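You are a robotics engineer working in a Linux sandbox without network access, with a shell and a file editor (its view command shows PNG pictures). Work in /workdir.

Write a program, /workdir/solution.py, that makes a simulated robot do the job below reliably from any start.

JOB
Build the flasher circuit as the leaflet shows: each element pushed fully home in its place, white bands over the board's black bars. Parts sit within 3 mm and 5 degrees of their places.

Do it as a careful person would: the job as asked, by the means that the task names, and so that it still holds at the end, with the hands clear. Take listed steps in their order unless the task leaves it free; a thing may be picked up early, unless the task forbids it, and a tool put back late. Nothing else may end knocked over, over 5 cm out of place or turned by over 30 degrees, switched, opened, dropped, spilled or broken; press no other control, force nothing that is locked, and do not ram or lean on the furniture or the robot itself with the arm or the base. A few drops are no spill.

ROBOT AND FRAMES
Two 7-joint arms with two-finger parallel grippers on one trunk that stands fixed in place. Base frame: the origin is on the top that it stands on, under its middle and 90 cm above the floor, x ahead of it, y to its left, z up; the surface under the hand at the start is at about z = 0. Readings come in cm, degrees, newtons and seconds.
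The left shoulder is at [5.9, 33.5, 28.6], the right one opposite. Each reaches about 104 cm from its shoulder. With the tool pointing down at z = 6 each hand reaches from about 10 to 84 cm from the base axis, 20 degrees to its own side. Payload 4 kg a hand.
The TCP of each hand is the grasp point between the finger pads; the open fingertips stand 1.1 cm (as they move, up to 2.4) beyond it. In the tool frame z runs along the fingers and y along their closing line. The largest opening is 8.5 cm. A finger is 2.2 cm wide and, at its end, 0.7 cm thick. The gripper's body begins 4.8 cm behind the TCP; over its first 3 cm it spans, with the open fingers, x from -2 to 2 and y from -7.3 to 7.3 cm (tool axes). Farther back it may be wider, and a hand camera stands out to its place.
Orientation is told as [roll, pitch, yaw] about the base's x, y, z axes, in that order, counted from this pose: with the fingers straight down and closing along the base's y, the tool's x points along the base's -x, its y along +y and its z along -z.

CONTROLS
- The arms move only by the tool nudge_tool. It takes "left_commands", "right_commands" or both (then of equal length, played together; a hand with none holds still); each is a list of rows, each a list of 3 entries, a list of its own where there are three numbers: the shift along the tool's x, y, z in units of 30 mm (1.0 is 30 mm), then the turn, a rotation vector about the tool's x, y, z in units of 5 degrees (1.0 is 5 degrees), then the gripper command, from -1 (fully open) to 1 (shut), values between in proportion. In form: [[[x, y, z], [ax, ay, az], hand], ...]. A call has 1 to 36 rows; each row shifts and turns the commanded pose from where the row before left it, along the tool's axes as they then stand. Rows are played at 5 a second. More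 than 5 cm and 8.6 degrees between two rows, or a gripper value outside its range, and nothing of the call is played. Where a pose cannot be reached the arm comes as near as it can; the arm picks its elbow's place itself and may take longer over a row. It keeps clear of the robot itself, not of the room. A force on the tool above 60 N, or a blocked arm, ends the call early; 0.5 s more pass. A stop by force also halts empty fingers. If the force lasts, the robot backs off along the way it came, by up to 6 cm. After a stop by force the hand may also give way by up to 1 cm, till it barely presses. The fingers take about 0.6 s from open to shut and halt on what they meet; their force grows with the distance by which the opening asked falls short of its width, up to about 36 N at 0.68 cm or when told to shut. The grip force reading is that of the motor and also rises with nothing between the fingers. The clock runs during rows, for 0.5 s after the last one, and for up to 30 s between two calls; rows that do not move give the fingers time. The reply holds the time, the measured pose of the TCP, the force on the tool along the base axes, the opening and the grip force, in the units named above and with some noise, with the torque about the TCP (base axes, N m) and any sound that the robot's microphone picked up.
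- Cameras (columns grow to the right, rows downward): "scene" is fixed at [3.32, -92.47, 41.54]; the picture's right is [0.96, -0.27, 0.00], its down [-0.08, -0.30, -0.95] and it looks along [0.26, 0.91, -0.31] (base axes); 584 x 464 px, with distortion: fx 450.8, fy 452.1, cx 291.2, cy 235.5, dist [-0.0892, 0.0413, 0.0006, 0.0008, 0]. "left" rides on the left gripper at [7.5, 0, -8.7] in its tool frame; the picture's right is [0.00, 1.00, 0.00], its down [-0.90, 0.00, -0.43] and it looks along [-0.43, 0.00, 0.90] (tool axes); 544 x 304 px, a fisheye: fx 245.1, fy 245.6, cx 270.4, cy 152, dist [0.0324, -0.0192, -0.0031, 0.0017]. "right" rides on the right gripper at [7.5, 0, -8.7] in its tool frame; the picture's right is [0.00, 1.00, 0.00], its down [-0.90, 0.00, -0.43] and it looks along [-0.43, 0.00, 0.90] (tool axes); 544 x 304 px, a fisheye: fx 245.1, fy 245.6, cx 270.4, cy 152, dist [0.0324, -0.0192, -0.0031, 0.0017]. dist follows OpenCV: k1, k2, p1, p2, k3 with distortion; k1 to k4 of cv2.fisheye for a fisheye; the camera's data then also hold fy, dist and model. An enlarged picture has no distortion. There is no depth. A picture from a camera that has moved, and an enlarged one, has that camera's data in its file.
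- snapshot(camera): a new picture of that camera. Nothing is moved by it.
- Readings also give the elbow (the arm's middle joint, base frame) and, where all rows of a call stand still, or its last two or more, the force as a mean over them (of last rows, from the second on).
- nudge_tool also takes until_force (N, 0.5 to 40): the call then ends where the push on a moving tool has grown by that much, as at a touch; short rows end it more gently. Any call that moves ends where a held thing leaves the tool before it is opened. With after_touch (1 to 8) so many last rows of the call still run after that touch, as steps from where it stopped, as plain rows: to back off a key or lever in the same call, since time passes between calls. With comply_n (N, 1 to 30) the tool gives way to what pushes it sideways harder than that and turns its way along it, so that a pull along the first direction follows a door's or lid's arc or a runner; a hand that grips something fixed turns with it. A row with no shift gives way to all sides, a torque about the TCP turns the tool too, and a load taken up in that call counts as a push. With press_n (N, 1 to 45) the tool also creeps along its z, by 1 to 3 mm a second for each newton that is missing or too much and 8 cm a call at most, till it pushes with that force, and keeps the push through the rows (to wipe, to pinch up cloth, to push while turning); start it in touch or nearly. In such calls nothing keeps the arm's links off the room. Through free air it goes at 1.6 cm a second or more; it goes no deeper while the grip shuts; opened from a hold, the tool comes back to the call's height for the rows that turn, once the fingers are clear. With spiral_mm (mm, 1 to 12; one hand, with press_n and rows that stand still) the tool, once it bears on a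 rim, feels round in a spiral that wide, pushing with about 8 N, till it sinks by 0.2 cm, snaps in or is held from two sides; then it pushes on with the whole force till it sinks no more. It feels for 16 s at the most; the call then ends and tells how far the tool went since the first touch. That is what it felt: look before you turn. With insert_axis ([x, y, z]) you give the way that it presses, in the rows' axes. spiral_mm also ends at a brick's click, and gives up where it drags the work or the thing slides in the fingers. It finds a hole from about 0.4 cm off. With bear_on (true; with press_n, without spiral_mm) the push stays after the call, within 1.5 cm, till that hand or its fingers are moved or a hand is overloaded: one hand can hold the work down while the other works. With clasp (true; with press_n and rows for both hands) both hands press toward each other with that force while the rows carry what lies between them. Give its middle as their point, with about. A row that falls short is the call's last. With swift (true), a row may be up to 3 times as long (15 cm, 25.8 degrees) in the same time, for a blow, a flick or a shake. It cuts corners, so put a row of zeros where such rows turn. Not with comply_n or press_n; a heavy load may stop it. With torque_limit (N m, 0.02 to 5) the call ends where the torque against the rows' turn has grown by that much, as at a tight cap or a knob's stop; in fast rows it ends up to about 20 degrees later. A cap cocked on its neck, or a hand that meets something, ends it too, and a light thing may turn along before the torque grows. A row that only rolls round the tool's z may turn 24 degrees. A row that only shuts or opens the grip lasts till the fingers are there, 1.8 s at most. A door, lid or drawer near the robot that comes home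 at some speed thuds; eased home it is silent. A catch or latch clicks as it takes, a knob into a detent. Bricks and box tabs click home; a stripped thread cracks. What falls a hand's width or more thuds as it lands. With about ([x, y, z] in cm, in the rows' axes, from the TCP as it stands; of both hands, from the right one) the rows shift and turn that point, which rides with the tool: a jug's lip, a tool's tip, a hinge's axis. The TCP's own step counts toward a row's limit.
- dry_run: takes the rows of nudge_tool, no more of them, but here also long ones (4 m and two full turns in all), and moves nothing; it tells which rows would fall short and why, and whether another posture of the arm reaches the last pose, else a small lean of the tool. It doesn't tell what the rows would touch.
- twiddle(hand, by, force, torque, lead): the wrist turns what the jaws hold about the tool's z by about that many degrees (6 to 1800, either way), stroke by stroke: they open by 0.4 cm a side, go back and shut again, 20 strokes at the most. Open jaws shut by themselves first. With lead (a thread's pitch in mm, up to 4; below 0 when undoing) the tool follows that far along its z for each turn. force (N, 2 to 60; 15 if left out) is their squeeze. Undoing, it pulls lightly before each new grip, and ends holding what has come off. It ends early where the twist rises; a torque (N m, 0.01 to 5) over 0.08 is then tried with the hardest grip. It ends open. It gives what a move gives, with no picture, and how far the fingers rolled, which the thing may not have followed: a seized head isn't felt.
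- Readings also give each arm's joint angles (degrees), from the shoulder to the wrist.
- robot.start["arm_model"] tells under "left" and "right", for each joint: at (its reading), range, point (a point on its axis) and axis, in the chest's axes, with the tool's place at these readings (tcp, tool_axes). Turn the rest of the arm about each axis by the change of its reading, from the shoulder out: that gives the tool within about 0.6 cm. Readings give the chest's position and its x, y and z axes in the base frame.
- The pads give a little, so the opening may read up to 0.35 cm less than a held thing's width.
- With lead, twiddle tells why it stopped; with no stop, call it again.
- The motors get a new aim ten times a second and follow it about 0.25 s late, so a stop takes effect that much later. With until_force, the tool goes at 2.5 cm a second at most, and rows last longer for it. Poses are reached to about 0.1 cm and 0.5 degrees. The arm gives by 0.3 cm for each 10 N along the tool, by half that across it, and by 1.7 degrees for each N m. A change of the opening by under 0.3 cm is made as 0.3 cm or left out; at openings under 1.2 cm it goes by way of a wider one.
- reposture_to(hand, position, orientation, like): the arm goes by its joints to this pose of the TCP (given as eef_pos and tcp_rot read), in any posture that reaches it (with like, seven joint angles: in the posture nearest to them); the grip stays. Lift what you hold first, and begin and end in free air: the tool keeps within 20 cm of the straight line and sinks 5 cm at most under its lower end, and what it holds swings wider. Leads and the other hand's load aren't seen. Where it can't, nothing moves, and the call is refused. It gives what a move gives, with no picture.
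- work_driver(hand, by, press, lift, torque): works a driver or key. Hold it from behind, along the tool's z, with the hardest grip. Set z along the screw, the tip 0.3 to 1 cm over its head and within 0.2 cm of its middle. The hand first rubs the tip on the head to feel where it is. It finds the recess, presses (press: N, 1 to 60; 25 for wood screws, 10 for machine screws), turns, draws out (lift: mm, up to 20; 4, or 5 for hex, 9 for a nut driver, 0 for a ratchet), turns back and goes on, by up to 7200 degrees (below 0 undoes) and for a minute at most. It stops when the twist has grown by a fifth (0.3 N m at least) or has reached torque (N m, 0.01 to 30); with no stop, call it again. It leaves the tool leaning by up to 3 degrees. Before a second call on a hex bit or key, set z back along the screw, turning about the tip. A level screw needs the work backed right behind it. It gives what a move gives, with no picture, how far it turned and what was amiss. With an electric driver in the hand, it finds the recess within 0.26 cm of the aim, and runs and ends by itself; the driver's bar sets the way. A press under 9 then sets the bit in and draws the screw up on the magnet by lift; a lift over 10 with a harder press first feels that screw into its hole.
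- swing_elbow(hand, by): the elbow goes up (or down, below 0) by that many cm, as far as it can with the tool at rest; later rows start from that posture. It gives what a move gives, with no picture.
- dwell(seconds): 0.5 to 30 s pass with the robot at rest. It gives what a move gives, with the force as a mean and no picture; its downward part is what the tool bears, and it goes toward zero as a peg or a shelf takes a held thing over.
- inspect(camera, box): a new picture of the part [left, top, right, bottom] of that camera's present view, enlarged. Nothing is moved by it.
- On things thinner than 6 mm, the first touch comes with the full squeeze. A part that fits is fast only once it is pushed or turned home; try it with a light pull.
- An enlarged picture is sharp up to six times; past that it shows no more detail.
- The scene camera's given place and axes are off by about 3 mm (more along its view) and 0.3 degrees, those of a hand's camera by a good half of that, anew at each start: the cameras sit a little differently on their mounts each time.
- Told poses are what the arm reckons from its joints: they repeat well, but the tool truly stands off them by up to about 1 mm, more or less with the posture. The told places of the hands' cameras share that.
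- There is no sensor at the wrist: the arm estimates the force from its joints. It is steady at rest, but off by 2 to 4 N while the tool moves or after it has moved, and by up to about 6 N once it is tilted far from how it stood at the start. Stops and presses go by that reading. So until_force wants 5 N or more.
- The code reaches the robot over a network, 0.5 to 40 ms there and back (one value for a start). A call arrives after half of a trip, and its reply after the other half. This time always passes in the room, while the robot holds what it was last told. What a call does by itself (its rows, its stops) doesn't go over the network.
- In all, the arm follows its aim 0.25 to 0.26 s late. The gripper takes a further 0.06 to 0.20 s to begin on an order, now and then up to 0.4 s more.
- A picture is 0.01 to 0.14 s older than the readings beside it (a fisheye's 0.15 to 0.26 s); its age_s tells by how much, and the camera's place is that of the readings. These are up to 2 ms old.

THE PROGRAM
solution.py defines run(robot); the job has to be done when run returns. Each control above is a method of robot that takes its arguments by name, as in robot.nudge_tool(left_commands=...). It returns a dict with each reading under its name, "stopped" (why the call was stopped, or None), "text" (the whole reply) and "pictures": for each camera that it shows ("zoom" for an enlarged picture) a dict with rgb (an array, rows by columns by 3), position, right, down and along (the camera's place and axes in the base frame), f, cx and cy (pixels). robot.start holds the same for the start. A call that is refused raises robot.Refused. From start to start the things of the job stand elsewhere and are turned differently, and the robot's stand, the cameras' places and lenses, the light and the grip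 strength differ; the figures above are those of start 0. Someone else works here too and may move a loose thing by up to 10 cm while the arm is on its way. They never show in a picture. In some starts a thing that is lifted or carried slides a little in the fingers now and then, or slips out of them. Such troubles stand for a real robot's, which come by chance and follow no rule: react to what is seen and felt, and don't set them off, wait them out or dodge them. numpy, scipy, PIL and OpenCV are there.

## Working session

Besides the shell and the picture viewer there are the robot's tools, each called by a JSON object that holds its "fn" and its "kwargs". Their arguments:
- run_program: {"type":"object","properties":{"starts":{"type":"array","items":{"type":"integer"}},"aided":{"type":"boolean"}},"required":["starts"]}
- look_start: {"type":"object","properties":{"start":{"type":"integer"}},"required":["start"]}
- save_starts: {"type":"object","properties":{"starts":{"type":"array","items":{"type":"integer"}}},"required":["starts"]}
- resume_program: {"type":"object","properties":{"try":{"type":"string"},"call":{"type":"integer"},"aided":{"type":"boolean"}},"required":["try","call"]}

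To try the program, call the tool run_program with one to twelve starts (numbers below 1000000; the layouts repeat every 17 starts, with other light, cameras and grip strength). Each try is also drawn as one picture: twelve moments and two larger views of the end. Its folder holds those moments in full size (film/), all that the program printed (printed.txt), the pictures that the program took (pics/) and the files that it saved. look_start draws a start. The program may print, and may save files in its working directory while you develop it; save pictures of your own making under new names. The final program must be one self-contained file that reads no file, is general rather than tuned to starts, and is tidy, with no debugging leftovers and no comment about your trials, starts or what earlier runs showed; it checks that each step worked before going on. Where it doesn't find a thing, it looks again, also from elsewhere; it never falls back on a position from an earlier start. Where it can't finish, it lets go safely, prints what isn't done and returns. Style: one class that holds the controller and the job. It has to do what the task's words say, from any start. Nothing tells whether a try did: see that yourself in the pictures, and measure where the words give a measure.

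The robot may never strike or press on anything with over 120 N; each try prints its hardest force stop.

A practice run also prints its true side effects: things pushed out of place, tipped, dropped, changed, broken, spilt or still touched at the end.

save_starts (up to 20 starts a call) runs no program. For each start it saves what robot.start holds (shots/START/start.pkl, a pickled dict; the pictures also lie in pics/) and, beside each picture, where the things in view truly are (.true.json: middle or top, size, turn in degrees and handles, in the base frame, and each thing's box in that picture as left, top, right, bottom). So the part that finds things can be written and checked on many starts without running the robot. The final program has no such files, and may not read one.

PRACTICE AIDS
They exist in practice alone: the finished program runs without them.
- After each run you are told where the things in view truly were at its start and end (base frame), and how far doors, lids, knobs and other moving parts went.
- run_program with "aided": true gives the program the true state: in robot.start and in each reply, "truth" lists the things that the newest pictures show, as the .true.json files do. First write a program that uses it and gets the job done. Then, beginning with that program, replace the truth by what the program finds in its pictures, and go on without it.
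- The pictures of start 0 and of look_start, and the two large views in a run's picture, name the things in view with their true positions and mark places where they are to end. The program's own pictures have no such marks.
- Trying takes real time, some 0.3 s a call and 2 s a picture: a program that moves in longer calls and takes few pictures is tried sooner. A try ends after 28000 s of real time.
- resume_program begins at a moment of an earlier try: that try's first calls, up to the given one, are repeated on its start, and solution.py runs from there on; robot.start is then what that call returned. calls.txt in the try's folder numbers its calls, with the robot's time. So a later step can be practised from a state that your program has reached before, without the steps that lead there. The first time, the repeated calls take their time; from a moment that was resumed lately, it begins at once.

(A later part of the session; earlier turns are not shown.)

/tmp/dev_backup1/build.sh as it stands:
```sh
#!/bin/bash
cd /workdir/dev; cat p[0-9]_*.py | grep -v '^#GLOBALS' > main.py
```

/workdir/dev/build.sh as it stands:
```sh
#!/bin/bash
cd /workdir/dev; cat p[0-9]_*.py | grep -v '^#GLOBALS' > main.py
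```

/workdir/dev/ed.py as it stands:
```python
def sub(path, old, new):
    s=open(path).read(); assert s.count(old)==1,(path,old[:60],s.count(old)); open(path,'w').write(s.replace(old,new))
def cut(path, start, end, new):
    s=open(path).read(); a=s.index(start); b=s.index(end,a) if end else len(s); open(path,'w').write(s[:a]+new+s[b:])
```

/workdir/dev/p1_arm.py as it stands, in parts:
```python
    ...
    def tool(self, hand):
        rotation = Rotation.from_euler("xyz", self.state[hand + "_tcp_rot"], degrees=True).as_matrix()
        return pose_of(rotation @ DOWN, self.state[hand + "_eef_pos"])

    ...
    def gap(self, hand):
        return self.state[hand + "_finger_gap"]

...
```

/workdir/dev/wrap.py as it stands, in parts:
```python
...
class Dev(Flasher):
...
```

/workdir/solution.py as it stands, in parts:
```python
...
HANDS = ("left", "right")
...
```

```bash
cd /workdir/dev; cat p7_job.py; cat wrap.py; cat mk.sh
```

```text
    # ---- plugging in ----

    def seats(self, place):
        """The poses in which an element may sit home in a place."""
        seat = self.board @ place.frame @ shift(z=HALF[place.kind][2] + SOCKET_RIM)
        return [seat] if place.kind in KEYED else [seat, seat @ turn(z=np.pi)]

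    def ways_in(self, hand, place, in_hand, back=(-2.0, 0, 0)):
        """How a hand can bring an element to its seats: the goal, a pose above it, the way down and postures."""
        options = []
        for seat in self.seats(place):
            goal = seat @ inverse(in_hand)
            hover = shift(z=6.2) @ goal @ shift(*back)
            way = np.vstack([between(hover, shift(z=5.5) @ goal), between(shift(z=5.5) @ goal, goal, 2.0)])
            postures = self.postures(hand, hover, way)
            if len(postures):
                options.append((goal, hover, way, postures))
        return sorted(options, key=lambda option: self.strain(hand, option[3][:1])[0])

    def pluggers(self, place):
        """The hands that can reach a place with an element."""
        in_hand = inverse(self.hold(place.kind, 0))
        return [hand for hand in HANDS if self.ways_in(hand, place, in_hand)] or HANDS

    def hover_over(self, hand, place, back):
        """Carries an element to above its place, drawn back so that the camera sees the sockets."""
        part = self.held[hand]
        for goal, *route in self.ways_in(hand, place, part.in_hand, back):
            roomy = self.hand_clearance(shift(z=0.3) @ goal, part.width + 0.4, self.obstacles(goal[:3, 3], 25)) > 0
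            if roomy and self.travel(hand, *route):
                return True
        return False

    def socket_error(self, view, place):
        """How far from where they are expected a picture shows the marks at a place; None if it shows none."""
        marks = self.marks()
        marks, pixels = self.centre_marks(view, self.board, marks[length(marks - place.frame[:3, 3]) < 7])
        if not len(marks):
            return None
        errors = self.ground(view, pixels, BOARD[2]) - carry(self.board, marks)
        weights = 1 / (1 + length(marks - place.frame[:3, 3]) ** 2 / 4)
        weights /= 1 + (length(errors - errors[weights.argmax()]) / 0.1) ** 2
        return weights @ errors / weights.sum()

    def side_view(self, hand, point):
        """A picture of what a hand holds, taken by the other hand from low down on its own side."""
        other, views = OTHER[hand], []
        for bearing, rise in ((0, 0.45), (0.6, 0.45), (-0.6, 0.45), (0, 0.7), (0.9, 0.6)):
            way = np.array([np.sin(bearing), SIDE[other] * np.cos(bearing), 0]) * np.cos(rise) + UP * np.sin(rise)
            views = views or self.look(other, point + 28 * way, point, radius=4.2)
        self.park(other)
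        return views

    def line_up(self, hand, place, attempt):
        """Measures the element in the fingers and the sockets under it. Gives the tool's pose for it to be home."""
        part, goal, careful = self.held[hand], None, attempt > 0 or place.tricky
        for back in np.roll([(-2.0, 0, 0), (-3.0, 2.0, 0), (-3.0, -2.0, 0), (-0.5, 0, 0)], -attempt, axis=0):
            if not self.hover_over(hand, place, back):
                goal = None
                continue
            point = (self.tool(hand) @ part.in_hand)[:3, 3]
            views = self.side_view(hand, point) if careful else []
            views.append(self.picture(hand, point + 0.3 * (self.seats(place)[0][:3, 3] - point), 5.4))
            seen, error = self.gauge(hand, views), self.socket_error(views[-1], place)
            if not seen or part.merit < FAIR.get(part.kind, 0.6) and not careful:
                careful = True
            elif error is not None:
                goals = [shift(*error) @ seat @ inverse(part.in_hand) for seat in self.seats(place)]
                goal = next((goal for goal in goals if angle_of(inverse(self.aim[hand]) @ goal) < 0.4), None)
                if goal is not None and part.turn_sure > 0.3:
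                    break
        return goal

    def press(self, hand, force, **options):
        """Presses straight down with a force, which leaves the aim below the tool by what the arm gives."""
        self.play(hand, [], rest=8, press_n=force, insert_axis=(-self.tool(hand)[2, :3]).tolist(), **options)
        self.aim[hand] = shift(z=0.0 if self.state["stopped"] else -GIVE * force) @ self.tool(hand)

    def feel_in(self, hand, goal):
        """Lowers the pins gently, and feels round if they bear on the board. Tells whether they are in."""
        self.play(hand, [shift(z=5.5) @ goal, shift(z=4.5) @ goal])
        if not self.line(hand, shift(z=PIN_LENGTH + 0.7) @ goal, step=0.5, until_force=TOUCH, rest=1):
            return False
        self.settle(hand, shift(z=PIN_LENGTH + 0.7) @ goal, rounds=2)
        self.line(hand, shift(z=-1.55) @ self.aim[hand], step=0.2, until_force=TOUCH)
        pins = self.held[hand].in_hand @ shift(z=-HALF[self.held[hand].kind][2] - PIN_LENGTH)
        touched = (self.tool(hand) @ pins)[:3, 3]
        for force, feeling in ((EASE, {}), (12, {"spiral_mm": 4})):
            if not self.holding(hand):
                break
            self.press(hand, force, **feeling)
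            went = (self.tool(hand) @ pins)[:3, 3] - touched
            if self.tool(hand)[2, 3] - goal[2, 3] < 0.9 or went[2] < -0.55:
                return self.holding(hand) and length(went[:2]) < 0.5
        return False

    def push(self, hand, snaps):
        """Pushes an element home, harder if it hasn't snapped since an earlier count. Tells whether it has."""
        for force in PUSHES:
            self.press(hand, force)
            if self.snaps > snaps:
                break
        return self.snaps > snaps

    def plug_in(self, hand, place):
        """Sets the pins into their sockets and pushes. Tells whether the element went in."""
        for attempt in range(3):
            goal, snaps = self.line_up(hand, place, attempt), self.snaps
            if goal is None or not self.holding(hand):
                return False
            if self.feel_in(hand, goal):
                self.held[hand].snapped, self.held[hand].pressed = self.push(hand, snaps), False
                self.leave(hand, place)
                return True
            self.line(hand, shift(z=goal[2, 3] + 5.5 - self.aim[hand][2, 3]) @ self.aim[hand], step=1.5)
        return False

    def leave(self, hand, place):
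        """Lets go of an element that sits in its sockets and rises clear of it."""
        part, pose = self.held[hand], self.tool(hand) @ self.held[hand].in_hand
        part.pose = min(self.seats(place), key=lambda seat: angle_of(inverse(pose) @ seat))
        self.held[hand], part.seated, place.part = None, True, part
        self.parts.append(part)
        self.set_gap(hand, part.width + 0.6)
        self.line(hand, shift(z=3.7) @ self.tool(hand), step=2.0)
        self.set_gap(hand, 6.0)
        self.line(hand, shift(z=4.5) @ self.aim[hand], rest=2)

    def judge(self, place, views):
        """What pictures tell of an element in its place: "home", "high", "turned" or "gone"."""
        part, seat = place.part, place.part.pose
        errors = [error for error in (self.socket_error(view, place) for view in views) if error is not None]
        seat = shift(*np.median(errors, 0)) @ seat if errors else seat
        covers = [box for box in self.obstacles(seat[:3, 3], 15, part)[1:] if distance_to([box], seat[:3, 3]) > 0.3]
        patches = self.patches(views, part.kind, seat[:3, 3], covers, detail=28.0)
        if not patches:
            return "home" if part.snapped else "high"
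        pose, part.merit = self.polish(patches, part.kind, shift(z=0.3) @ seat, (0.04, 0.04, 0.4, 0.01, 0.01, 0.01))
        part.height = pose[2, 3] - seat[2, 3]
        if part.merit < (0.45 if len(patches) > 1 else 0.6):
            return "gone"
        if angle_of(inverse(pose) @ self.orient(patches, part, pose, covers)) > 1 and part.kind in KEYED:
            return "turned"
        allowed = 0.4 if part.pressed or len(patches) < 2 else 0.22
        return "home" if part.snapped and part.height < allowed else "high"

    def press_home(self, place):
        """Presses on the top of an element with the shut fingertips."""
        part, options = place.part, []
        top = part.pose @ shift(0.5 * ("lamp" in part.kind), 0, HALF[part.kind][2] + self.tip(0))
        for hand in HANDS:
            self.park(hand)
        for hand, spin in itertools.product(HANDS, np.arange(4) * np.pi / 2):
            goal = top @ turn(z=spin) @ pose_of(DOWN)
            postures = self.postures(hand, shift(z=5) @ goal, between(shift(z=5) @ goal, goal, 2.0))
            if len(postures) and self.held[hand] is None:
                options.append((self.strain(hand, postures[:1])[0], hand, goal, postures))
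        for _, hand, goal, postures in sorted(options, key=lambda option: option[0]):
            if self.travel(hand, shift(z=5) @ goal, postures=postures):
                self.set_gap(hand, 0)
                if not self.line(hand, shift(z=-0.3) @ goal, step=0.3, until_force=TOUCH):
                    part.snapped, part.pressed = self.push(hand, self.snaps - part.snapped), True
                self.line(hand, shift(z=6.0) @ goal, step=2.0)
                self.set_gap(hand, 8.5)
                return

    def secure(self, place, views):
        """Checks an element in its place, presses it if it stands high and frees the place if it is wrong."""
        part, point = place.part, place.part.pose[:3, 3]
        verdict = self.judge(place, views)
        for presses_left in (2, 1, 0):
            if verdict != "home":
                verdict = self.judge(place, self.look_round(point, 21.0, 5.0))
            if verdict != "high" or not presses_left:
                break
            self.press_home(place)
        if verdict != "home":
            print("The %s is not home (%s) and is set anew." % (part.kind, verdict))
            place.part, place.tricky, part.seated = None, True, False
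            self.search(point, 10.0)

    def check_board(self):
        """Looks at every element on the board once more."""
        for side in (-1, 1):
            places = [place for place in self.places if place.part is not None and side * place.frame[1, 3] > 0]
            views = self.look_round(self.spot(0, 7.5 * side, BOARD[2]), 24.0, 12.0) if places else []
            for place in places:
                self.secure(place, views)

    # ---- the job ----

    def loose(self, kind):
        """The loose elements of a kind, those on the board and those that have given no trouble first."""
        def trouble(part):
            on_board = distance_to([self.board_box()], part.pose[None, :3, 3] - 2.5 * UP)[0] < 0 and part.merit > 0.62
            misses = sum(length(miss[:2, 3] - part.pose[:2, 3]) < 3 for miss in self.misses)
            return misses - 9 * on_board - 4 * part.merit

        return sorted((part for part in self.parts if part.kind == kind and not part.seated), key=trouble)

    def clear_hands(self):
        """Empties both hands and takes them out of the way."""
        for hand in HANDS:
            self.get_rid(hand)
        for hand in HANDS:
            self.park(hand)

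    def fill(self, place):
        """One go at a place: picks an element, turns it upright if need be and plugs it in."""
        part = self.loose(place.kind)[0]
        plan = self.pick(part, self.pluggers(place))
        if plan is None:
            return
        hand = OTHER[plan.hand] if plan.use == "pass" else plan.hand
        if plan.use == "move" or plan.use == "pass" and not self.hand_over(plan.hand):
            self.misses.append(plan.tool)
            self.park(OTHER[plan.hand])
        elif self.plug_in(hand, place):
            self.secure(place, [self.picture(hand, part.pose[:3, 3], 4.5)])
        elif self.holding(hand):
            print("The %s did not go in and is put down for another go." % part.kind)
            self.park(hand)
            self.follow_board(OTHER[hand])
            self.park(OTHER[hand])
            self.get_rid(hand)
            self.search(self.seats(place)[0][:3, 3], 8.0)

    def attempt(self, step, *arguments):
        """Carries out a step, and gives it up if the robot refuses one of its calls."""
        try:
            return step(*arguments)
        except self.robot.Refused as refusal:
            print("The robot refused a call:", refusal)
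            self.aim = {hand: self.tool(hand) for hand in HANDS}
            return None

    def work_on(self, place):
        """Has several goes at a place, and looks over the table when no element for it is known."""
        looks = 0
        for _ in range(GOES):
            if place.part is not None:
                return
            self.clear_hands()
            if self.loose(place.kind):
                self.fill(place)
            elif looks < 2:
                self.look_over()
                looks += 1

    def build(self):
        """Does the job, leaves the hands empty and clear, and prints what is left undone."""
        if not any(self.attempt(self.survey) for _ in range(2)):
            print("Not done: the board was not found, so nothing was built.")
            return
        for _ in range(ROUNDS):
            for place in self.places:
                self.attempt(self.work_on, place)
            self.attempt(self.clear_hands)
            self.attempt(self.check_board)
            if all(place.part is not None for place in self.places):
                break
        self.attempt(self.clear_hands)
        for place in self.places:
            if place.part is None:
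                print("Not done: the %s at (%.1f, %.1f) on the board." % (place.kind, *place.frame[:2, 3]))
        for hand in HANDS:
            if self.holding(hand):
                print("The %s hand found no safe place to put down the %s." % (hand, self.held[hand].kind))


# ---- development wrapper ----
import os, pickle, re, time, traceback
cv2.setNumThreads(1)
np.set_printoptions(precision=2, suppress=True, linewidth=200)
LOG = open('log.txt', 'w', buffering=1)
TRUE = {'plug-in transistor': 'transistor', 'plug-in capacitor': 'capacitor', 'red lamp module': 'red lamp', 'green lamp module': 'green lamp', 'bridging plug': 'link', 'plug-in fuse': 'fuse', 'plug-in diode': 'diode', 'plug-in switch': 'switch'}
RNG = np.random.default_rng(int(os.getcwd().split('start')[-1]))
PLAYS = open('plays.pkl', 'wb')
def log(*a): print(*a, file=LOG)
class Spy:
    def __init__(s, r): s.r = r; s.start = r.start; s.Refused = r.Refused; s.n = 0; s.armed = None; s.injected = -1; s.truth = r.start.get('truth')
    def __getattr__(s, name):
        f = getattr(s.r, name)
        def call(**kw):
            s.n += 1
            if name == 'nudge_tool' and s.armed and len(kw.get(s.armed[0] + '_commands', [])) > 5:
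                key = s.armed[0] + '_commands'; rows = kw[key]; k = RNG.integers(3, min(len(rows), 14)); s.injected = s.n; g = 1 - (s.armed[1] + 1.2) / 4.25
                kw = {key: rows[:k - 2] + [r[:2] + [g] for r in rows[k - 2:k + 1]] + [[[0, 0, 0], [0, 0, 0], g]] * 2 + [[[0, 0, 0], [0, 0, 0], 1.0]] * 5}
                s.armed = None; log('@', s.n, 't0 INJECT drop at row', k, 'of', len(rows))
            s.last = ' '.join(kw)
            try: r = f(**kw)
            except s.Refused as e:
                log('  #', s.n, name, 'REFUSED', str(e)[:300]); raise
            if r.get('truth'): s.truth = r['truth']
            if r.get('time', 0) > LIMIT: raise RuntimeError('time limit')
            if name in ('nudge_tool', 'reposture_to'):
                h = kw.get('hand') or ('left' if 'left_commands' in kw else 'right')
                ex = ' | '.join(l for l in r['text'].split('\n') if not re.match(r'(left_|right_|time|chest|right joints|left joints)', l))
                opt = {k: v for k, v in kw.items() if k not in ('hand', 'position', 'orientation', 'like', 'left_commands', 'right_commands', 'insert_axis')}
                log('  #', s.n, name[:3], h[0], len(kw.get(h + '_commands', [])), opt or '', 't%.1f' % r['time'], r[h + '_eef_pos'], r[h + '_tcp_rot'], 'F', r[h + '_wrist_force'], 'gap', r[h + '_finger_gap'], np.round(r[h + '_joint angles']).astype(int), ex[:330])
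            else: log('  #', s.n, name, kw)
            return r
        return call
class Dev(Flasher):
    def say(s, *a): log('@', s.robot.n, 't%.0f' % s.state['time'], *a)
    def picture(s, *a, **k):
        v = super().picture(*a, **k); v.n = s.robot.n; v.truth = s.robot.truth; return v
    def dump(s, tag, views=(), **extra):
        d = {k: v for k, v in vars(s).items() if k not in ('robot', 'outlines', 'state')}
        d['state'] = {k: v for k, v in s.state.items() if k != 'pictures'}
        vs = [{k: ({} if k == 'maps' else x) for k, x in vars(v).items() if k != 'rgb'} for v in views]
        pickle.dump(dict(self=d, views=vs, **extra), open('%s_%04d.pkl' % (tag, s.robot.n), 'wb'))
    def off(s, kind, pose, views):
        T = [e for v in views for e in (v.truth or []) if TRUE.get(e['name'], e['name']) == kind]
        if not T: return ''
        c = pose[:3, 3] - pose[:3, 2] * (0.5 if 'lamp' in kind else 0.75)
        e = min(T[::-1], key=lambda e: round(float(np.linalg.norm(c - e['centre'])), 0))
        return 'err %s tilt %.0f/%d' % (c - e['centre'], np.degrees(np.arccos(np.clip(pose[2, 2], -1, 1))), e['tilt'])
    def survey(s):
        r = super().survey(); s.say('survey', r, len(s.parts), s.board[:2, 3], s.mount); return r
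    def recognise(s, views, near=None, within=99.0):
        s.dump('recognise', views, near=near, within=within); super().recognise(views, near, within)
        s.say('recognise', near, len(s.parts), ' | '.join('%s %s m%.2f %s' % (p.kind, p.pose[:3, 3].round(1), p.merit, s.off(p.kind, p.pose, views)) for p in s.parts if not p.seated and (p.merit < 0.65 if near is None else length((p.pose[:3, 3] - near)[:2]) < within)))
    def clear_hands(s):
        super().clear_hands(); s.dump('fill')
    def plan_drags(s, part):
        plans = list(itertools.islice(super().plan_drags(part), 25 if s.robot.forced else 3))
        if s.robot.forced: RNG.shuffle(plans)
        for p in plans:
            s.say('dragplan', p.hand, p.move, p.tool[:3, 2], p.tool[:3, 1]); yield p
    def pick(s, part, hands):
        s.robot.forced = RNG.random() < DRAGS and part.pose[2, 3] < 1.5 and len(s.slides(part))
        if s.robot.forced:
            if s.refresh(part, s.look_round(part.pose[:3, 3], 21.0, 6.0)): s.clear_hands(); s.drag(part)
            return None
        return super().pick(part, hands)
    def fill(s, place):
        s.say('FILL', [p is place for p in s.places].index(True), place.kind, 'cpu %.0f' % time.process_time()); return super().fill(place)
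    def drag(s, part):
        s.dump('drag', part=[q is part for q in s.parts].index(True)); s.say('drag', part.pose[:3, 3]); r = super().drag(part); s.say('dragged', r); return r
    def play(s, hand, poses, rest=0, **o):
        q0, a0, n = s.joints(hand), s.aim[hand], s.robot.n; r = super().play(hand, poses, rest, **o)
        if len(poses) >= 2 and s.robot.n > n and not s.state['stopped'] and not s.robot.injected == s.robot.n: pickle.dump((s.robot.n, hand, q0, a0, np.array(poses), s.joints(hand)), PLAYS); PLAYS.flush()
        return r
    def plan_grasp(s, part, hands):
        p = super().plan_grasp(part, hands)
        s.say('plan', part.pose[:3, 3], p and '%s %s cost %.1f open %.1f lean %.0f' % (p.hand, p.use, p.cost, p.opening, np.degrees(np.arccos(min(1, -p.tool[2, 2])))))
        if p is None: s.dump('noplan', part=[q is part for q in s.parts].index(True))
        return p
    def refresh(s, part, views):
        s.dump('refresh', views, part=[q is part for q in s.parts].index(True)); n = s.robot.n; r = super().refresh(part, views)
        s.say('refresh', r, n, part.kind, 'm %.2f top %.2f turn %.2f level %d' % (part.merit, part.top_sure, part.turn_sure, part.level), s.off(part.kind, part.pose, views)); return r
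    def grab(s, part, plan):
        r = super().grab(part, plan); s.say('grab', r, s.gap(plan.hand)); return r
    def gauge(s, hand, views):
        s.dump('gauge', views, hand=hand); p = s.held[hand]; b = p.in_hand; r = super().gauge(hand, views); d = inverse(b) @ p.in_hand
        s.say('gauge', r, len(views), 'm %.2f top %.2f turn %.2f' % (p.merit, p.top_sure, p.turn_sure), 'moved', p.in_hand[:3, 3] - b[:3, 3], Rotation.from_matrix(d[:3, :3]).as_rotvec(degrees=True).round(1), s.off(p.kind, s.tool(hand) @ p.in_hand, views)); return r
    def hand_over(s, g):
        r = super().hand_over(g); s.say('hand_over', r); return r
    def socket_error(s, view, place):
        r = super().socket_error(view, place); s.say('socket', r); return r
    def plug_in(s, hand, place):
        r = super().plug_in(hand, place); s.say('plug_in', r, r and place.part.snapped); return r
    def judge(s, place, views):
        s.dump('judge', views, place=[p is place for p in s.places].index(True)); r = super().judge(place, views); p = place.part
        s.say('judge', r, 'm %.2f h %.2f turn %.2f' % (p.merit, getattr(p, 'height', 9), p.turn_sure), s.off(p.kind, p.pose, views)); return r
    def put_down(s, hand):
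        super().put_down(hand); s.say('put_down', s.tool(hand)[:3, 3])
    def feel_in(s, hand, goal):
        n = s.robot.n; r = super().feel_in(hand, goal); s.say('feel_in', r, 'spiral' * ('spiral' in s.robot.last), 'h %.2f' % (s.tool(hand)[2, 3] - goal[2, 3])); return r
    def look_over(s):
        s.say('look_over'); super().look_over()
    def follow_board(s, hand):
        super().follow_board(hand); s.say('follow_board', s.board[:2, 3])
    def check_board(s):
        s.say('CHECK'); super().check_board()
    def let_go(s, hand):
        s.say('let_go', s.gap(hand), s.tool(hand)[:3, 3]); return super().let_go(hand)
    def travel(s, hand, goal, *a, **k):
        s.robot.armed = (hand, s.gap(hand)) if s.holding(hand) and RNG.random() < DROPS else None
        n = s.robot.n; r = super().travel(hand, goal, *a, **k); s.robot.armed = None
        if not r and s.robot.n > n: s.say('travel failed', hand, goal[:3, 3], s.state['stopped'])
        return r
def run(robot):
    spy = Spy(robot)
    try:
        if RESUME:
            d = pickle.load(open(RESUME, 'rb')); start = robot.start
            spy.start = pickle.load(open(os.path.dirname(RESUME) + '/start.pkl', 'rb')); spy.n = int(RESUME[-8:-4])
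            f = Dev(spy); vars(f).update(d['self']); f.survey = lambda: True
        else:
            pickle.dump(robot.start, open('start.pkl', 'wb')); f = Dev(spy)
        f.build(); f.say('END cpu %.0f' % time.process_time())
    except Exception:
        log(traceback.format_exc()); print(traceback.format_exc()[-600:])
#!/bin/bash
# usage: [DROPS=0.15] [LIMIT=2600] mk.sh [resume.pkl]
cd /workdir/dev; ./build.sh; (echo "import os; os.environ['OMP_NUM_THREADS']=os.environ['OPENBLAS_NUM_THREADS']='1'"; cat main.py wrap.py; echo "RESUME = '$1'; DROPS = ${DROPS:-0}; DRAGS = ${DRAGS:-0}; LIMIT = ${LIMIT:-2400}") > ../solution.py; python3 -m py_compile ../solution.py && python3 -m pyflakes ../solution.py 2>/dev/null | head
```

```bash
cd /workdir/runs; cat 022_start888009/printed.txt; sed -n 660,720p 022_start888009/calls.txt | cut -c1-140; ls 023_start888009/fill_07*; grep -n "FILL\|survey" 023_start888009/log.txt | tail -8; cat ../dev/redo.py
```

```text
The link slipped out of the left hand and is looked for.
Not done: the link at (-8.8, 10.8) on the board.
660 1080.5 s nudge_tool
661 1080.5 s inspect
662 1082.1 s nudge_tool
663 1082.1 s inspect
664 1083.2 s nudge_tool
665 1084.3 s nudge_tool
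666 1085.2 s nudge_tool
667 1087.5 s nudge_tool
668 1089.1 s nudge_tool
669 1090.8 s nudge_tool
670 1092.1 s nudge_tool
671 1093.0 s nudge_tool
672 1097.1 s nudge_tool
673 1098.2 s nudge_tool
674 1099.5 s nudge_tool
675 1103.1 s nudge_tool
676 1103.1 s inspect
677 1105.9 s reposture_to
678 1107.0 s nudge_tool
679 1107.0 s inspect
680 1109.6 s nudge_tool
681 1109.6 s inspect
682 1115.3 s nudge_tool
683 1116.4 s nudge_tool
684 1121.0 s nudge_tool
685 1121.0 s inspect
686 1122.5 s nudge_tool
687 1122.5 s inspect
688 1128.0 s nudge_tool
689 1131.6 s nudge_tool
690 1131.6 s inspect
691 1134.6 s nudge_tool
692 1134.6 s inspect
693 1136.4 s nudge_tool
694 1136.4 s inspect
695 1141.4 s nudge_tool
696 1142.3 s nudge_tool
697 1146.8 s nudge_tool
698 1146.9 s inspect
699 1148.4 s nudge_tool
700 1148.4 s inspect
701 1153.9 s nudge_tool
702 1157.5 s nudge_tool
703 1157.5 s inspect
704 1159.8 s nudge_tool
705 1159.8 s inspect
706 1162.2 s nudge_tool
707 1162.3 s inspect
708 1168.0 s reposture_to
709 1169.2 s nudge_tool
710 1170.1 s nudge_tool
711 1174.6 s nudge_tool
712 1174.6 s inspect
713 1176.1 s nudge_tool
714 1176.2 s inspect
715 1181.7 s nudge_tool
716 1185.2 s nudge_tool
717 1185.2 s inspect
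718 1186.8 s nudge_tool
719 1186.8 s inspect
720 1189.6 s nudge_tool
023_start888009/fill_0700.pkl
023_start888009/fill_0743.pkl
023_start888009/fill_0779.pkl
793:@ 614 t1027 FILL 11 link cpu 39
831:@ 644 t1082 FILL 11 link cpu 41
866:@ 670 t1128 FILL 11 link cpu 43
906:@ 700 t1178 FILL 11 link cpu 45
962:@ 743 t1251 FILL 12 link cpu 47
1011:@ 779 t1310 FILL 13 switch cpu 48
1086:@ 835 t1419 FILL 14 diode cpu 50
1137:@ 873 t1484 FILL 15 fuse cpu 51
from viz import *
import os,re
TRUE=NAME
import functools
@functools.lru_cache(None)
def pics_of(run):
    calls=[int(l.split()[0]) for l in open(run+'/calls.txt') if 'inspect' in l]
    mine=[int(l.split()[1]) for l in open(run+'/log.txt') if ' inspect ' in l and 'REFUSED' not in l]
    files=sorted(glob.glob(run+'/pics/*_zoom.png'),key=lambda p:int(os.path.basename(p).split('_')[0]))
    return dict(zip(mine[::-1],files[::-1]))
def undump(path):
    d=pickle.load(open(path,'rb')); run=os.path.dirname(path)
    f=Flasher(Fake(pickle.load(open(run+'/start.pkl','rb')))); vars(f).update(d['self'])
    V=[]
    for v in d['views']:
        v=Record(**v); v.rgb=np.ascontiguousarray(cv2.imread(pics_of(run)[v.n])[...,::-1]); V.append(v)
    return f,V,d
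def true_of(kind,pose,views):
    T=[e for v in views[-1:] for e in (v.truth or []) if TRUE.get(e['name'],e['name'])==kind]
    c=pose[:3,3]-pose[:3,2]*(0.5 if 'lamp' in kind else 0.75)
    return (min(T,key=lambda e:np.linalg.norm(c-e['centre'])),c) if T else (None,c)
```

```bash
cd /workdir/dev; cat p0_head.py p3_colour.py
```

```text
"""Builds the flasher circuit on its plug-in board.

Lengths are in cm and angles in radians unless a name says otherwise. A pose is a 4 x 4 matrix in the base
frame. An element's own frame sits in the middle of its body: x along it, y across it, z from its pins to its
top. The board's frame sits in the middle of its top: x away from the reader, y to the reader's left.
"""
import bisect
import itertools
import warnings
from types import SimpleNamespace as Record

import cv2
import numpy as np
from scipy import ndimage
from scipy.optimize import least_squares
from scipy.spatial.transform import Rotation

HANDS = ("left", "right")
OTHER = {"left": "right", "right": "left"}
SIDE = {"left": 1, "right": -1}
DOWN = np.diag([-1.0, 1.0, -1.0])
UP = np.array([0.0, 0.0, 1.0])
CUBE_TURNS = Rotation.create_group("O").as_matrix().round()
CAMERA_AT = np.array([7.5, 0.0, -8.7])
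CAMERA_LEAN = np.radians(25.5)
WIDE_BOXES = ([95, 0, 275, 180], [265, 0, 445, 180])
HOVER = 8.0  # how far from an element a hand begins to come straight at it
TOUCH, EASE, PUSHES = 8.0, 18.0, (33.0, 44.0)  # newtons: to feel, to ease pins in and to push them home
GIVE = 0.044  # cm by which the arm gives for each newton
ROUNDS, GOES = 3, 12  # rounds over all places, and goes at one place in each
HARD = 8.0  # the cost of a grasp from which it is better to slide the element out first
FAIR = {"link": 0.38, "switch": 0.45}  # a fair agreement for elements that stand out little from the board

# The kit. Places are listed in the leaflet's order: kind, x, y and the turn of the element in degrees.
PLACES = [
    ("transistor", -5.0, 8.0, 0), ("transistor", -5.0, -12.2, 0),
    ("capacitor", -0.8, 2.9, 90), ("capacitor", -0.8, -9.1, 90),
    ("yellow resistor", 2.0, 7.05, 0), ("yellow resistor", 2.0, -13.15, 0),
    ("blue resistor", 6.4, -0.9, 0), ("blue resistor", 6.4, -5.3, 0),
    ("green lamp", 6.4, -13.15, 0), ("red lamp", 6.4, 7.05, 0),
    ("link", -4.2, -0.9, 0), ("link", -4.2, -5.3, 0), ("link", -8.8, 10.8, 90),
    ("switch", 6.4, 13.2, 0), ("diode", 2.0, 13.2, 0), ("fuse", -2.4, 13.2, 0),
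]
KINDS = list(dict.fromkeys(place[0] for place in PLACES))
BANDED = ("capacitor", "green lamp", "red lamp", "diode")
KEYED = BANDED + ("transistor",)
SLABS = ("rack", "tray")
JUNCTIONS = [(9.18, 7.05), (9.18, -0.9), (9.18, -5.3), (-0.8, 7.05), (-0.8, -0.9), (-0.8, -5.3),
             (-0.8, -13.15), (-8.8, 7.05)]
BOARD = np.array([21.0, 31.0, 2.4])
HALF = {kind: np.array([1.8, 0.85, 1.25]) for kind in KINDS}
HALF.update({"transistor": np.array([1.8, 1.8, 1.25]), "link": np.array([1.8, 0.85, 0.95])})
PINS = {kind: np.array([[0.95, 0.0], [-0.95, 0.0]]) for kind in KINDS}
PINS["transistor"] = np.array([[0.95, -0.95], [-0.95, -0.95], [0.0, 0.95]])
PIN_LENGTH, PIN_RADIUS, SOCKET_RADIUS, SOCKET_RIM, BEVEL = 1.5, 0.2, 0.25, 0.1, 0.1
BAND, BAR, RING = 0.55, 1.65, 1.22
SYMBOL = [((0, 0.42), (0, 1.65)), ((-0.65, 0.42), (0.65, 0.42)), ((0.3, 0.42), (0.95, -0.7)),
          ((-0.3, 0.42), (-0.95, -0.7)), ((0.95, -0.7), (1.55, -0.7)), ((-0.95, -0.7), (-1.55, -0.7))]
HALF.update({"rack": np.array([12.5, 4.8, 1.0]), "tray": np.array([14.0, 6.6, 0.35])})
LEAFLET, LEAFLET_LEAN = (19.5, 42.0, 32.0), np.radians(30)

# Colours beside the board's white, as logarithms: red over green, blue over green, brightness.
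COLOURS = {
    "table": (0.09, -0.14, -0.41), "wood": (0.28, -0.44, -0.55), "link": (0.01, -0.02, 0.0),
    "switch": (-0.01, 0.04, -0.5), "transistor": (0.02, 0.02, -1.5), "capacitor": (-1.0, 0.0, -0.8),
    "yellow resistor": (0.2, -1.25, -0.55), "blue resistor": (-0.5, 0.58, -0.78), "fuse": (0.35, 0.64, -0.72),
    "green lamp": (-0.75, -0.62, -0.95), "red lamp": (1.15, -0.05, -0.98), "diode": (0.67, -0.9, -0.78),
}
NAMES = list(COLOURS)
LOOK_ALIKE = (("link", "switch"), ("switch", "transistor"))


def pose_of(rotation=None, position=None):
    """A pose, or a stack of poses, from rotation matrices and positions."""
    rotation = np.eye(3) if rotation is None else np.asarray(rotation, float)
    position = np.zeros(3) if position is None else np.asarray(position, float)
    pose = np.zeros(np.broadcast_shapes(rotation.shape[:-2], position.shape[:-1]) + (4, 4))
    pose[..., :3, :3], pose[..., :3, 3], pose[..., 3, 3] = rotation, position, 1.0
    return pose


def shift(x=0.0, y=0.0, z=0.0):
    return pose_of(position=np.stack(np.broadcast_arrays(x, y, z), -1))


def turn(x=0.0, y=0.0, z=0.0):
    vector = np.stack(np.broadcast_arrays(x, y, z), -1).astype(float)
    return pose_of(Rotation.from_rotvec(vector.reshape(-1, 3)).as_matrix().reshape(vector.shape + (3,)))


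def twist(vector):
    """The pose made of a shift and a rotation vector, six numbers along the last axis."""
    parts = np.moveaxis(np.asarray(vector, float), -1, 0)
    return shift(*parts[:3]) @ turn(*parts[3:6])


def inverse(pose):
    back = np.swapaxes(pose[..., :3, :3], -1, -2)
    return pose_of(back, -(back @ pose[..., :3, 3:])[..., 0])


def carry(pose, points):
    """Points (n, 3) of the frame of each pose, told in the outer frame."""
    return points @ np.swapaxes(pose[..., :3, :3], -1, -2) + pose[..., None, :3, 3]


def angle_of(pose):
    return np.arccos(np.clip((np.trace(pose[..., :3, :3], axis1=-2, axis2=-1) - 1) / 2, -1, 1))


def length(vectors):
    return np.sqrt(np.einsum("...i,...i->...", vectors, vectors))


def unit(vectors):
    return vectors / np.maximum(length(vectors), 1e-9)[..., None]


def aligned(pose, direction, goal):
    """The pose turned about its own middle by the least that takes a direction to a goal."""
    axis = np.cross(direction, goal)
    spin = unit(axis) * np.arctan2(length(axis), direction @ goal)
    return pose_of(turn(*spin)[:3, :3] @ pose[:3, :3], pose[:3, 3])


def best_of(options):
    """Of pairs of a thing and its merit, the one with the highest merit."""
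    return max(options, key=lambda option: option[1])


def between(start, goal, step=4.5, swing=np.radians(8)):
    """Evenly spaced poses on the straight way from start (left out) to goal."""
    move = goal[:3, 3] - start[:3, 3]
    spin = Rotation.from_matrix(start[:3, :3].T @ goal[:3, :3]).as_rotvec()
    count = max(1, int(np.ceil(max(length(move) / step, length(spin) / swing))))
    share = np.arange(1, count + 1)[:, None] / count
    return pose_of(start[:3, :3] @ turn(*(share * spin).T)[:, :3, :3], start[:3, 3] + share * move)


def block(frame, low, high):
    """A box as (pose of its middle, half sizes), from two of its corners in a frame."""
    low, high = np.asarray(low, float), np.asarray(high, float)
    return frame @ shift(*(low + high) / 2), np.abs(high - low) / 2


def corners_of(half):
    return np.array(list(itertools.product((-1, 1), repeat=3))) * half


def distance_to(boxes, points):
    """Signed distance from each point to the nearest of the boxes."""
    nearest = np.full(points.shape[:-1], 99.0)
    for pose, half in boxes:
        over = np.abs((points - pose[:3, 3]) @ pose[:3, :3]) - half
        worst = np.maximum(np.maximum(over[..., 0], over[..., 1]), over[..., 2])
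        nearest = np.minimum(nearest, length(np.maximum(over, 0)) + np.minimum(worst, 0))
    return nearest


def hidden_by(boxes, eye, points):
    """Whether a box stands between the eye and each point."""
    hidden = np.zeros(points.shape[:-1], bool)
    for pose, half in boxes:
        start = (eye - pose[:3, 3]) @ pose[:3, :3]
        way = (points - eye) @ pose[:3, :3] + 1e-9
        middle, spread = -start / way, np.abs(half / way)
        enter, leave = (middle - spread).max(-1), (middle + spread).min(-1)
        hidden |= (enter < leave) & (enter < 1) & (leave > 0)
    return hidden


def sample(image, pixels):
    """Bilinear values of an image at pixel places of any shape."""
    flat = pixels.reshape(-1, 2).astype(np.float32)
    padded = np.concatenate([flat, np.zeros((-len(flat) % 512 or 512, 2), np.float32)]).reshape(-1, 512, 2)
    values = cv2.remap(image, padded, None, cv2.INTER_LINEAR, borderMode=cv2.BORDER_REPLICATE)
    return values.reshape((-1,) + image.shape[2:])[:len(flat)].reshape(pixels.shape[:-1] + image.shape[2:])


class Flasher:
    """The controller of both arms and the job that they do."""

    def __init__(self, robot):
        self.robot = robot
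        self.state = robot.start
        self.random = np.random.default_rng(0)
        self.arm = {hand: self.read_arm(hand) for hand in HANDS}
        self.aim = {hand: self.tool(hand) for hand in HANDS}
        self.grip = {hand: -1.0 for hand in HANDS}
        self.held = {hand: None for hand in HANDS}
        self.mount = {hand: np.zeros(7) for hand in HANDS}
        self.white = {hand: np.zeros(3, np.float32) for hand in HANDS}
        self.colours = dict(COLOURS)
        self.snaps = 0
        self.board = None
        self.fixtures = None
        self.slabs = []
        self.parts = []
        self.misses = []
        self.phantoms = []
        self.outlines = {}
        self.places = [Record(kind=kind, frame=shift(x, y) @ turn(z=np.radians(spin)), part=None, tricky=False)
                       for kind, x, y, spin in PLACES]
        middles, radii = self.spheres("left", self.joints("left"))
        self.wall = max(46.0, (middles[0, :, 1] + radii).max() - 1.0)

    # ---- colours ----

    @staticmethod
    def tone_of(rgb):
        red, green, blue = np.moveaxis(np.log(np.asarray(rgb, np.float32) + 4), -1, 0)
        return np.stack([red - green, blue - green, (red + green + blue) / 3], -1)

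    def balance(self, views):
        """Learns each camera's white from the board, and the table's colour from the strip in front of it."""
        paper = carry(self.board, np.mgrid[-9:9:19j, -14:14:29j, 0:1].reshape(3, -1).T)
        strip = carry(self.board, np.mgrid[-22:-12:11j, -20:20:41j, 0:1].reshape(3, -1).T - UP * BOARD[2])
        whites, tables = {hand: [] for hand in HANDS}, []
        for view in views:
            seen = [points[self.in_sight(view, points)] for points in (paper, strip)]
            tones = [np.median(self.tone_of(sample(view.rgb, self.project(view, points))), 0)
                     for points in seen if len(points) > 60]
            if len(seen[0]) > 60:
                whites[view.hand].append(tones[0] * (1, 1, 0))
                tables += [tone - tones[0] for tone in tones[1:]]
        for hand in HANDS:
            self.white[hand] = np.median(whites[hand] or whites[OTHER[hand]], 0).astype(np.float32)
        if tables:
            self.colours["table"] = tuple(np.median(tables, 0))

    def over_board(self, view, pixels):
        """Whether the board's top lies behind each pixel."""
        points = carry(inverse(self.board), self.ground(view, pixels, BOARD[2]))
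        return (np.abs(points[..., :2]) < BOARD[:2] / 2).all(-1)

    def lit(self, view):
        """How bright white would be in each part of a picture, and how warm the board looks in it."""
        if "lit" not in view.maps:
            tones = self.tone_of(cv2.resize(view.rgb, (68, 68), interpolation=cv2.INTER_AREA)) - self.white[view.hand]
            on_board = self.over_board(view, (np.mgrid[0:68, 0:68].T + 0.5) * view.rgb.shape[0] / 68)
            guess, weight = np.zeros((2, 68, 68), np.float32)
            for colour, where in ((self.colours["table"], ~on_board), (COLOURS["wood"], ~on_board), (0 * UP, on_board)):
                match = where & (length(tones[..., :2] - colour[:2]) < 0.08)
                guess[match], weight[match] = tones[match, 2] - colour[2], 1.0
            usual = np.quantile(guess[weight > 0], 0.6) if weight.sum() > 50 else 5.1
            weight *= np.abs(guess - usual) < 0.4
            blur = np.clip(4.0 * view.f / view.eye[2] * 68 / view.rgb.shape[0], 4, 20)
            paper = tones[on_board & (weight > 0)] @ (1, -1, 0)
            view.maps["lit"] = ((cv2.GaussianBlur(guess * weight, (0, 0), blur) + 0.02 * usual)
                                / (cv2.GaussianBlur(weight, (0, 0), blur) + 0.02),
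                                np.quantile(paper, 0.4) if len(paper) > 150 else 0.0)
        return view.maps["lit"]

    def cut_out(self, view, low, high, scale):
        """A part of a picture, scaled, as a view of its own that holds tones in place of colours."""
        size = np.maximum(((high - low) * scale).astype(int), 2)
        pixels = np.mgrid[0:size[0], 0:size[1]].T / scale + low
        soft = cv2.GaussianBlur(view.rgb.astype(np.float32), (0, 0), max(0.6, 0.5 / scale))
        tones, (brightness, warmth) = self.tone_of(sample(soft, pixels)) - self.white[view.hand], self.lit(view)
        tones[..., 2] -= sample(brightness, (pixels + 0.5) * 68 / view.rgb.shape[0] - 0.5)
        return Record(pose=view.pose, eye=view.eye, f=view.f * scale, middle=(view.middle - low) * scale,
                      tones=tones, free=sample(self.free_of_robot(view), pixels) * np.float32(1),
                      on_board=self.over_board(view, pixels),
                      warmth=cv2.GaussianBlur(tones[..., 0] - tones[..., 1], (0, 0), 0.9) - warmth)

    def unlikeness(self, patch):
        """How unlike each pixel is to each of the known colours, allowing for shade and for glare.

        Over the board, its paper takes the table's place: a link is a little warmer, the switch a little cooler.
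        """
        def spaced(tone):
            strength = length(tone[..., :2])[..., None] + 1e-6
            return np.concatenate([tone[..., :2] * np.arcsinh(strength / 0.3) / strength * 8, tone[..., 2:] * 4], -1)

        def logs(colour):
            return np.array([colour[0], 0, colour[1]]) + colour[2] - (colour[0] + colour[1]) / 3

        shade, glare = (grid.reshape(-1, 1) for grid in np.meshgrid((0.12, 0.25, 0.5, 1.0, 1.4), (0, 0.03, 0.09, 0.25)))
        light = shade * np.exp(2.2 * logs(np.multiply(self.colours["table"], (1, 1, 0))) * (shade < 0.3) * 0.6)
        flat, result = spaced(patch.tones).reshape(-1, 3).astype(np.float32), []
        for name, colour in self.colours.items():
            rarity = 1.1 * np.log(shade) ** 2 + 14 * glare + 6 * (shade < 0.2) * (name in ("table", "wood"))
            looks = self.tone_of(200 * (light * np.exp(2.2 * logs(colour)) + glare) ** (1 / 2.2) - 4) - UP * np.log(200)
            looks = spaced(looks).astype(np.float32)
            result.append((looks @ flat.T * -2 + (length(looks)[:, None] ** 2 + rarity).astype(np.float32)).min(0))
        result = (np.stack(result, -1) + length(flat)[:, None] ** 2).reshape(patch.warmth.shape + (-1,))
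        tinge = np.maximum(patch.warmth + 0.08 * np.minimum(patch.tones[..., 2], 0.15) - 0.026, -0.028 - patch.warmth)
        paper = result[..., [NAMES.index("link"), NAMES.index("switch")]].min(-1) + 70 * np.maximum(tinge, -0.024)
        result[patch.on_board, NAMES.index("table")] = paper[patch.on_board]
        return result

    def labelled(self, view):
        """A whole picture at half size with the name of the likeliest colour at each pixel."""
        if "labelled" not in view.maps:
            small = self.cut_out(view, np.zeros(2), np.array(view.rgb.shape[1::-1]), 0.5)
            small.labels = np.where(small.free > 0, self.unlikeness(small).argmin(-1), 255).astype(np.uint8)
            view.maps["labelled"] = small
        return view.maps["labelled"]
```

```bash
cd /workdir/dev; python3 - <<'E'
from ed import *
sub('wrap.py', """            f = Dev(spy); vars(f).update(d['self']); f.survey = lambda: True
""", """            f = Dev(spy); vars(f).update(d['self']); f.survey = lambda: True
            if CROSS:
                f.state = start; f.aim = {h: f.tool(h) for h in HANDS}; f.grip = {h: 1 - f.gap(h) / 4.25 for h in HANDS}; exec(CROSS)
""")
E
sed -i 's|LIMIT = ${LIMIT:-2400}")|LIMIT = ${LIMIT:-2400}; CROSS = \\"\\"\\"${CROSS}\\"\\"\\"")|' mk.sh; cat mk.sh
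CROSS="f.parts = [p for p in f.parts if p.seated or p.kind != 'link']; f.search(np.array([12, -2, 1.0]))" LIMIT=1330 ./mk.sh /workdir/runs/023_start888009/fill_0743.pkl; tail -2 ../solution.py; grep -n "def set_gap" -A14 p1_arm.py
```

```text
#!/bin/bash
# usage: [DROPS=0.15] [LIMIT=2600] mk.sh [resume.pkl]
cd /workdir/dev; ./build.sh; (echo "import os; os.environ['OMP_NUM_THREADS']=os.environ['OPENBLAS_NUM_THREADS']='1'"; cat main.py wrap.py; echo "RESUME = '$1'; DROPS = ${DROPS:-0}; DRAGS = ${DRAGS:-0}; LIMIT = ${LIMIT:-2400}; CROSS = \"\"\"${CROSS}\"\"\"") > ../solution.py; python3 -m py_compile ../solution.py && python3 -m pyflakes ../solution.py 2>/dev/null | head
        log(traceback.format_exc()); print(traceback.format_exc()[-600:])
RESUME = '/workdir/runs/023_start888009/fill_0743.pkl'; DROPS = 0; DRAGS = 0; LIMIT = 1330; CROSS = """f.parts = [p for p in f.parts if p.seated or p.kind != 'link']; f.search(np.array([12, -2, 1.0]))"""
222:    def set_gap(self, hand, gap):
223-        """Opens the fingers to a width; a width of zero shuts them on whatever is there."""
224-        self.grip[hand] = float(np.clip(1 - gap / 4.25, -1, 1))
225-        self.play(hand, [], rest=1)
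226-        if gap > 0 and abs(self.gap(hand) - gap) > 0.35:
227-            self.play(hand, [], rest=3)
228-
229-    def repose(self, hand, angles):
230-        """One move by the joints."""
231-        goal = self.forward(hand, angles)[0][0]
232-        with warnings.catch_warnings():
233-            warnings.simplefilter("ignore")
234-            orientation = Rotation.from_matrix(goal[:3, :3] @ DOWN).as_euler("xyz", degrees=True)
235-        try:
236-            self.state = self.robot.reposture_to(hand=hand, position=goal[:3, 3].tolist(),
```

{"fn": "resume_program", "kwargs": {"try": "022_start888009", "call": 674, "aided": true}}

```text
start 888009: the program ran to its end; ended at 1100 s after 1 calls; force stops 0; side effects: none; picture: runs/024_start888009/film.png
truly, at the start (base frame, cm): plug-in transistor middle [19.6, 39.7, 2.0], turned 76.0 degrees; plug-in transistor middle [49.6, 13.8, 2.0], turned 128.0 degrees; plug-in capacitor middle [34.6, 49.9, 0.9], turned 172.0 degrees; plug-in capacitor middle [10.8, 12.0, 0.9], turned -108.0 degrees; yellow resistor middle [12.3, 23.1, 0.9], turned -124.0 degrees; yellow resistor middle [55.0, -13.2, 0.9], turned -68.0 degrees; blue resistor middle [48.8, 46.5, 0.9], turned -90.0 degrees; blue resistor middle [13.5, -9.0, 0.9], turned -160.0 degrees; red lamp module middle [48.9, 21.1, 0.9], turned -126.0 degrees; green lamp module middle [49.2, -2.5, 0.9], turned 50.0 degrees; bridging plug middle [41.1, -17.2, 0.9], turned -155.0 degrees; bridging plug middle [37.7, -3.8, 1.4], turned 0.0 degrees; bridging plug middle [19.4, 8.0, 0.9], turned 145.0 degrees; plug-in fuse middle [18.9, 26.8, 0.9], turned 75.0 degrees; plug-in diode middle [48.4, 4.1, 0.9], turned -89.0 degrees; plug-in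 switch middle [48.8, 30.0, 0.9], turned 82.0 degrees
truly, at the end (base frame, cm): plug-in transistor middle [29.7, 1.3, 3.0], turned -90.0 degrees; plug-in transistor middle [29.7, 21.5, 3.0], turned -90.0 degrees; plug-in capacitor middle [33.9, 16.4, 3.0], turned -90.0 degrees; plug-in capacitor middle [33.9, 4.4, 3.0], turned 90.0 degrees; yellow resistor middle [36.7, 20.5, 3.0], turned 180.0 degrees; yellow resistor middle [36.7, 0.3, 3.0], turned 180.0 degrees; blue resistor middle [41.1, 12.6, 3.0], turned 180.0 degrees; blue resistor middle [41.1, 8.2, 3.0], turned 180.0 degrees; red lamp module middle [41.1, 20.5, 3.3], turned 180.0 degrees; green lamp module middle [41.1, 0.3, 3.3], turned 180.0 degrees; bridging plug middle [30.5, 12.6, 2.7], turned 0.0 degrees; bridging plug middle [30.5, 8.2, 2.7], turned 0.0 degrees; bridging plug middle [8.8, -2.6, 1.8], turned 53.0 degrees; plug-in fuse middle [18.9, 26.8, 0.9], turned 75.0 degrees; plug-in diode middle [48.4, 4.1, 0.9], turned -89.0 degrees; plug-in switch middle [48.8, 30.0, 0.9], turned 82.0 degrees
~~~~~~^^^^^^^^^^^^^^^^^^^^^^^^
  File "solution.py", line 408, in play
    self.state = self.robot.nudge_tool(**{hand + "_commands": rows[first:first + 36]}, **options)
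                 ~~~~~~~~~~~~~~~~~~~~~^^^^^^^^^^^^^^^^^^^^^^^^^^^^^^^^^^^^^^^^^^^^^^^^^^^^^^^^^^^
  File "solution.py", line 2028, in call
    try: r = f(**kw)
             ~^^^^^^
           ~~~~~~~~~~~~^^
Refused: -1.004705882352941 is not a number from -1 to 1
```

```bash
cd /workdir/dev; sed -i 's|f.grip = {h: 1 - f.gap(h) / 4.25 for h in HANDS}|f.grip = {h: max(-1.0, 1 - f.gap(h) / 4.25) for h in HANDS}|' wrap.py
CROSS="f.parts = [p for p in f.parts if p.seated or p.kind != 'link']; f.search(np.array([12, -2, 1.0]))" LIMIT=1230 ./mk.sh /workdir/runs/023_start888009/fill_0743.pkl
```

```text
(no output)
```

{"fn": "resume_program", "kwargs": {"try": "022_start888009", "call": 674, "aided": true}}

```text
start 888009: the program ran to its end; ended at 1113 s after 7 calls; force stops 0; side effects: none; picture: runs/025_start888009/film.png
truly, at the start (base frame, cm): plug-in transistor middle [19.6, 39.7, 2.0], turned 76.0 degrees; plug-in transistor middle [49.6, 13.8, 2.0], turned 128.0 degrees; plug-in capacitor middle [34.6, 49.9, 0.9], turned 172.0 degrees; plug-in capacitor middle [10.8, 12.0, 0.9], turned -108.0 degrees; yellow resistor middle [12.3, 23.1, 0.9], turned -124.0 degrees; yellow resistor middle [55.0, -13.2, 0.9], turned -68.0 degrees; blue resistor middle [48.8, 46.5, 0.9], turned -90.0 degrees; blue resistor middle [13.5, -9.0, 0.9], turned -160.0 degrees; red lamp module middle [48.9, 21.1, 0.9], turned -126.0 degrees; green lamp module middle [49.2, -2.5, 0.9], turned 50.0 degrees; bridging plug middle [41.1, -17.2, 0.9], turned -155.0 degrees; bridging plug middle [37.7, -3.8, 1.4], turned 0.0 degrees; bridging plug middle [19.4, 8.0, 0.9], turned 145.0 degrees; plug-in fuse middle [18.9, 26.8, 0.9], turned 75.0 degrees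; plug-in diode middle [48.4, 4.1, 0.9], turned -89.0 degrees; plug-in switch middle [48.8, 30.0, 0.9], turned 82.0 degrees
truly, at the end (base frame, cm): plug-in transistor middle [29.7, 1.3, 3.0], turned -90.0 degrees; plug-in transistor middle [29.7, 21.5, 3.0], turned -90.0 degrees; plug-in capacitor middle [33.9, 16.4, 3.0], turned -90.0 degrees; plug-in capacitor middle [33.9, 4.4, 3.0], turned 90.0 degrees; yellow resistor middle [36.7, 20.5, 3.0], turned 180.0 degrees; yellow resistor middle [36.7, 0.3, 3.0], turned 180.0 degrees; blue resistor middle [41.1, 12.6, 3.0], turned 180.0 degrees; blue resistor middle [41.1, 8.2, 3.0], turned 180.0 degrees; red lamp module middle [41.1, 20.5, 3.3], turned 180.0 degrees; green lamp module middle [41.1, 0.3, 3.3], turned 180.0 degrees; bridging plug middle [30.5, 12.6, 2.7], turned 0.0 degrees; bridging plug middle [30.5, 8.2, 2.7], turned 0.0 degrees; bridging plug middle [8.8, -2.6, 1.8], turned 53.0 degrees; plug-in fuse middle [18.9, 26.8, 0.9], turned 75.0 degrees; plug-in diode middle [48.4, 4.1, 0.9], turned -89.0 degrees; plug-in switch middle [48.8, 30.0, 0.9], turned 82.0 degrees
+ 2), point, within)
    ~~~~~~~~~~~~~~^^^^^^^^^^^^^^^^^^^^^^^^^^^^^^^^^^^^^^^^^^^^^^^^^^^^^^^^^^^^^^^^^^
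  File "solution.py", line 2059, in recognise
    s.dump('recognise', views, near=near, within=within); super().recognise(views, near, within)
    ~~~~~~^^^^^^^^^^^^^^^^^^^^^^^^^^^^^^^^^^^^^^^^^^^^^^
  File "solution.py", line 2049, in dump
    pickle.dump(dict(self=d, views=vs, **extra), open('%s_%04d.pkl' % (tag, s.robot.n), 'wb'))
    ~~~~~~~~~~~^^^^^^^^^^^^^^^^^^^^^^^^^^^^^^^^^^^^^^^^^^^^^^^^^^^^^^^^^^^^^^^^^^^^^^^^^^^^^^^
AttributeError: Can't get local object 'run.<locals>.<lambda>'
```

```bash
cd /workdir/dev; sed -i "s|if k not in ('robot', 'outlines', 'state')}|if k not in ('robot', 'outlines', 'state', 'survey')}|" wrap.py
CROSS="f.parts = [p for p in f.parts if p.seated or p.kind != 'link']; f.search(np.array([12, -2, 1.0]))" LIMIT=1230 ./mk.sh /workdir/runs/023_start888009/fill_0743.pkl
```

```text
(no output)
```

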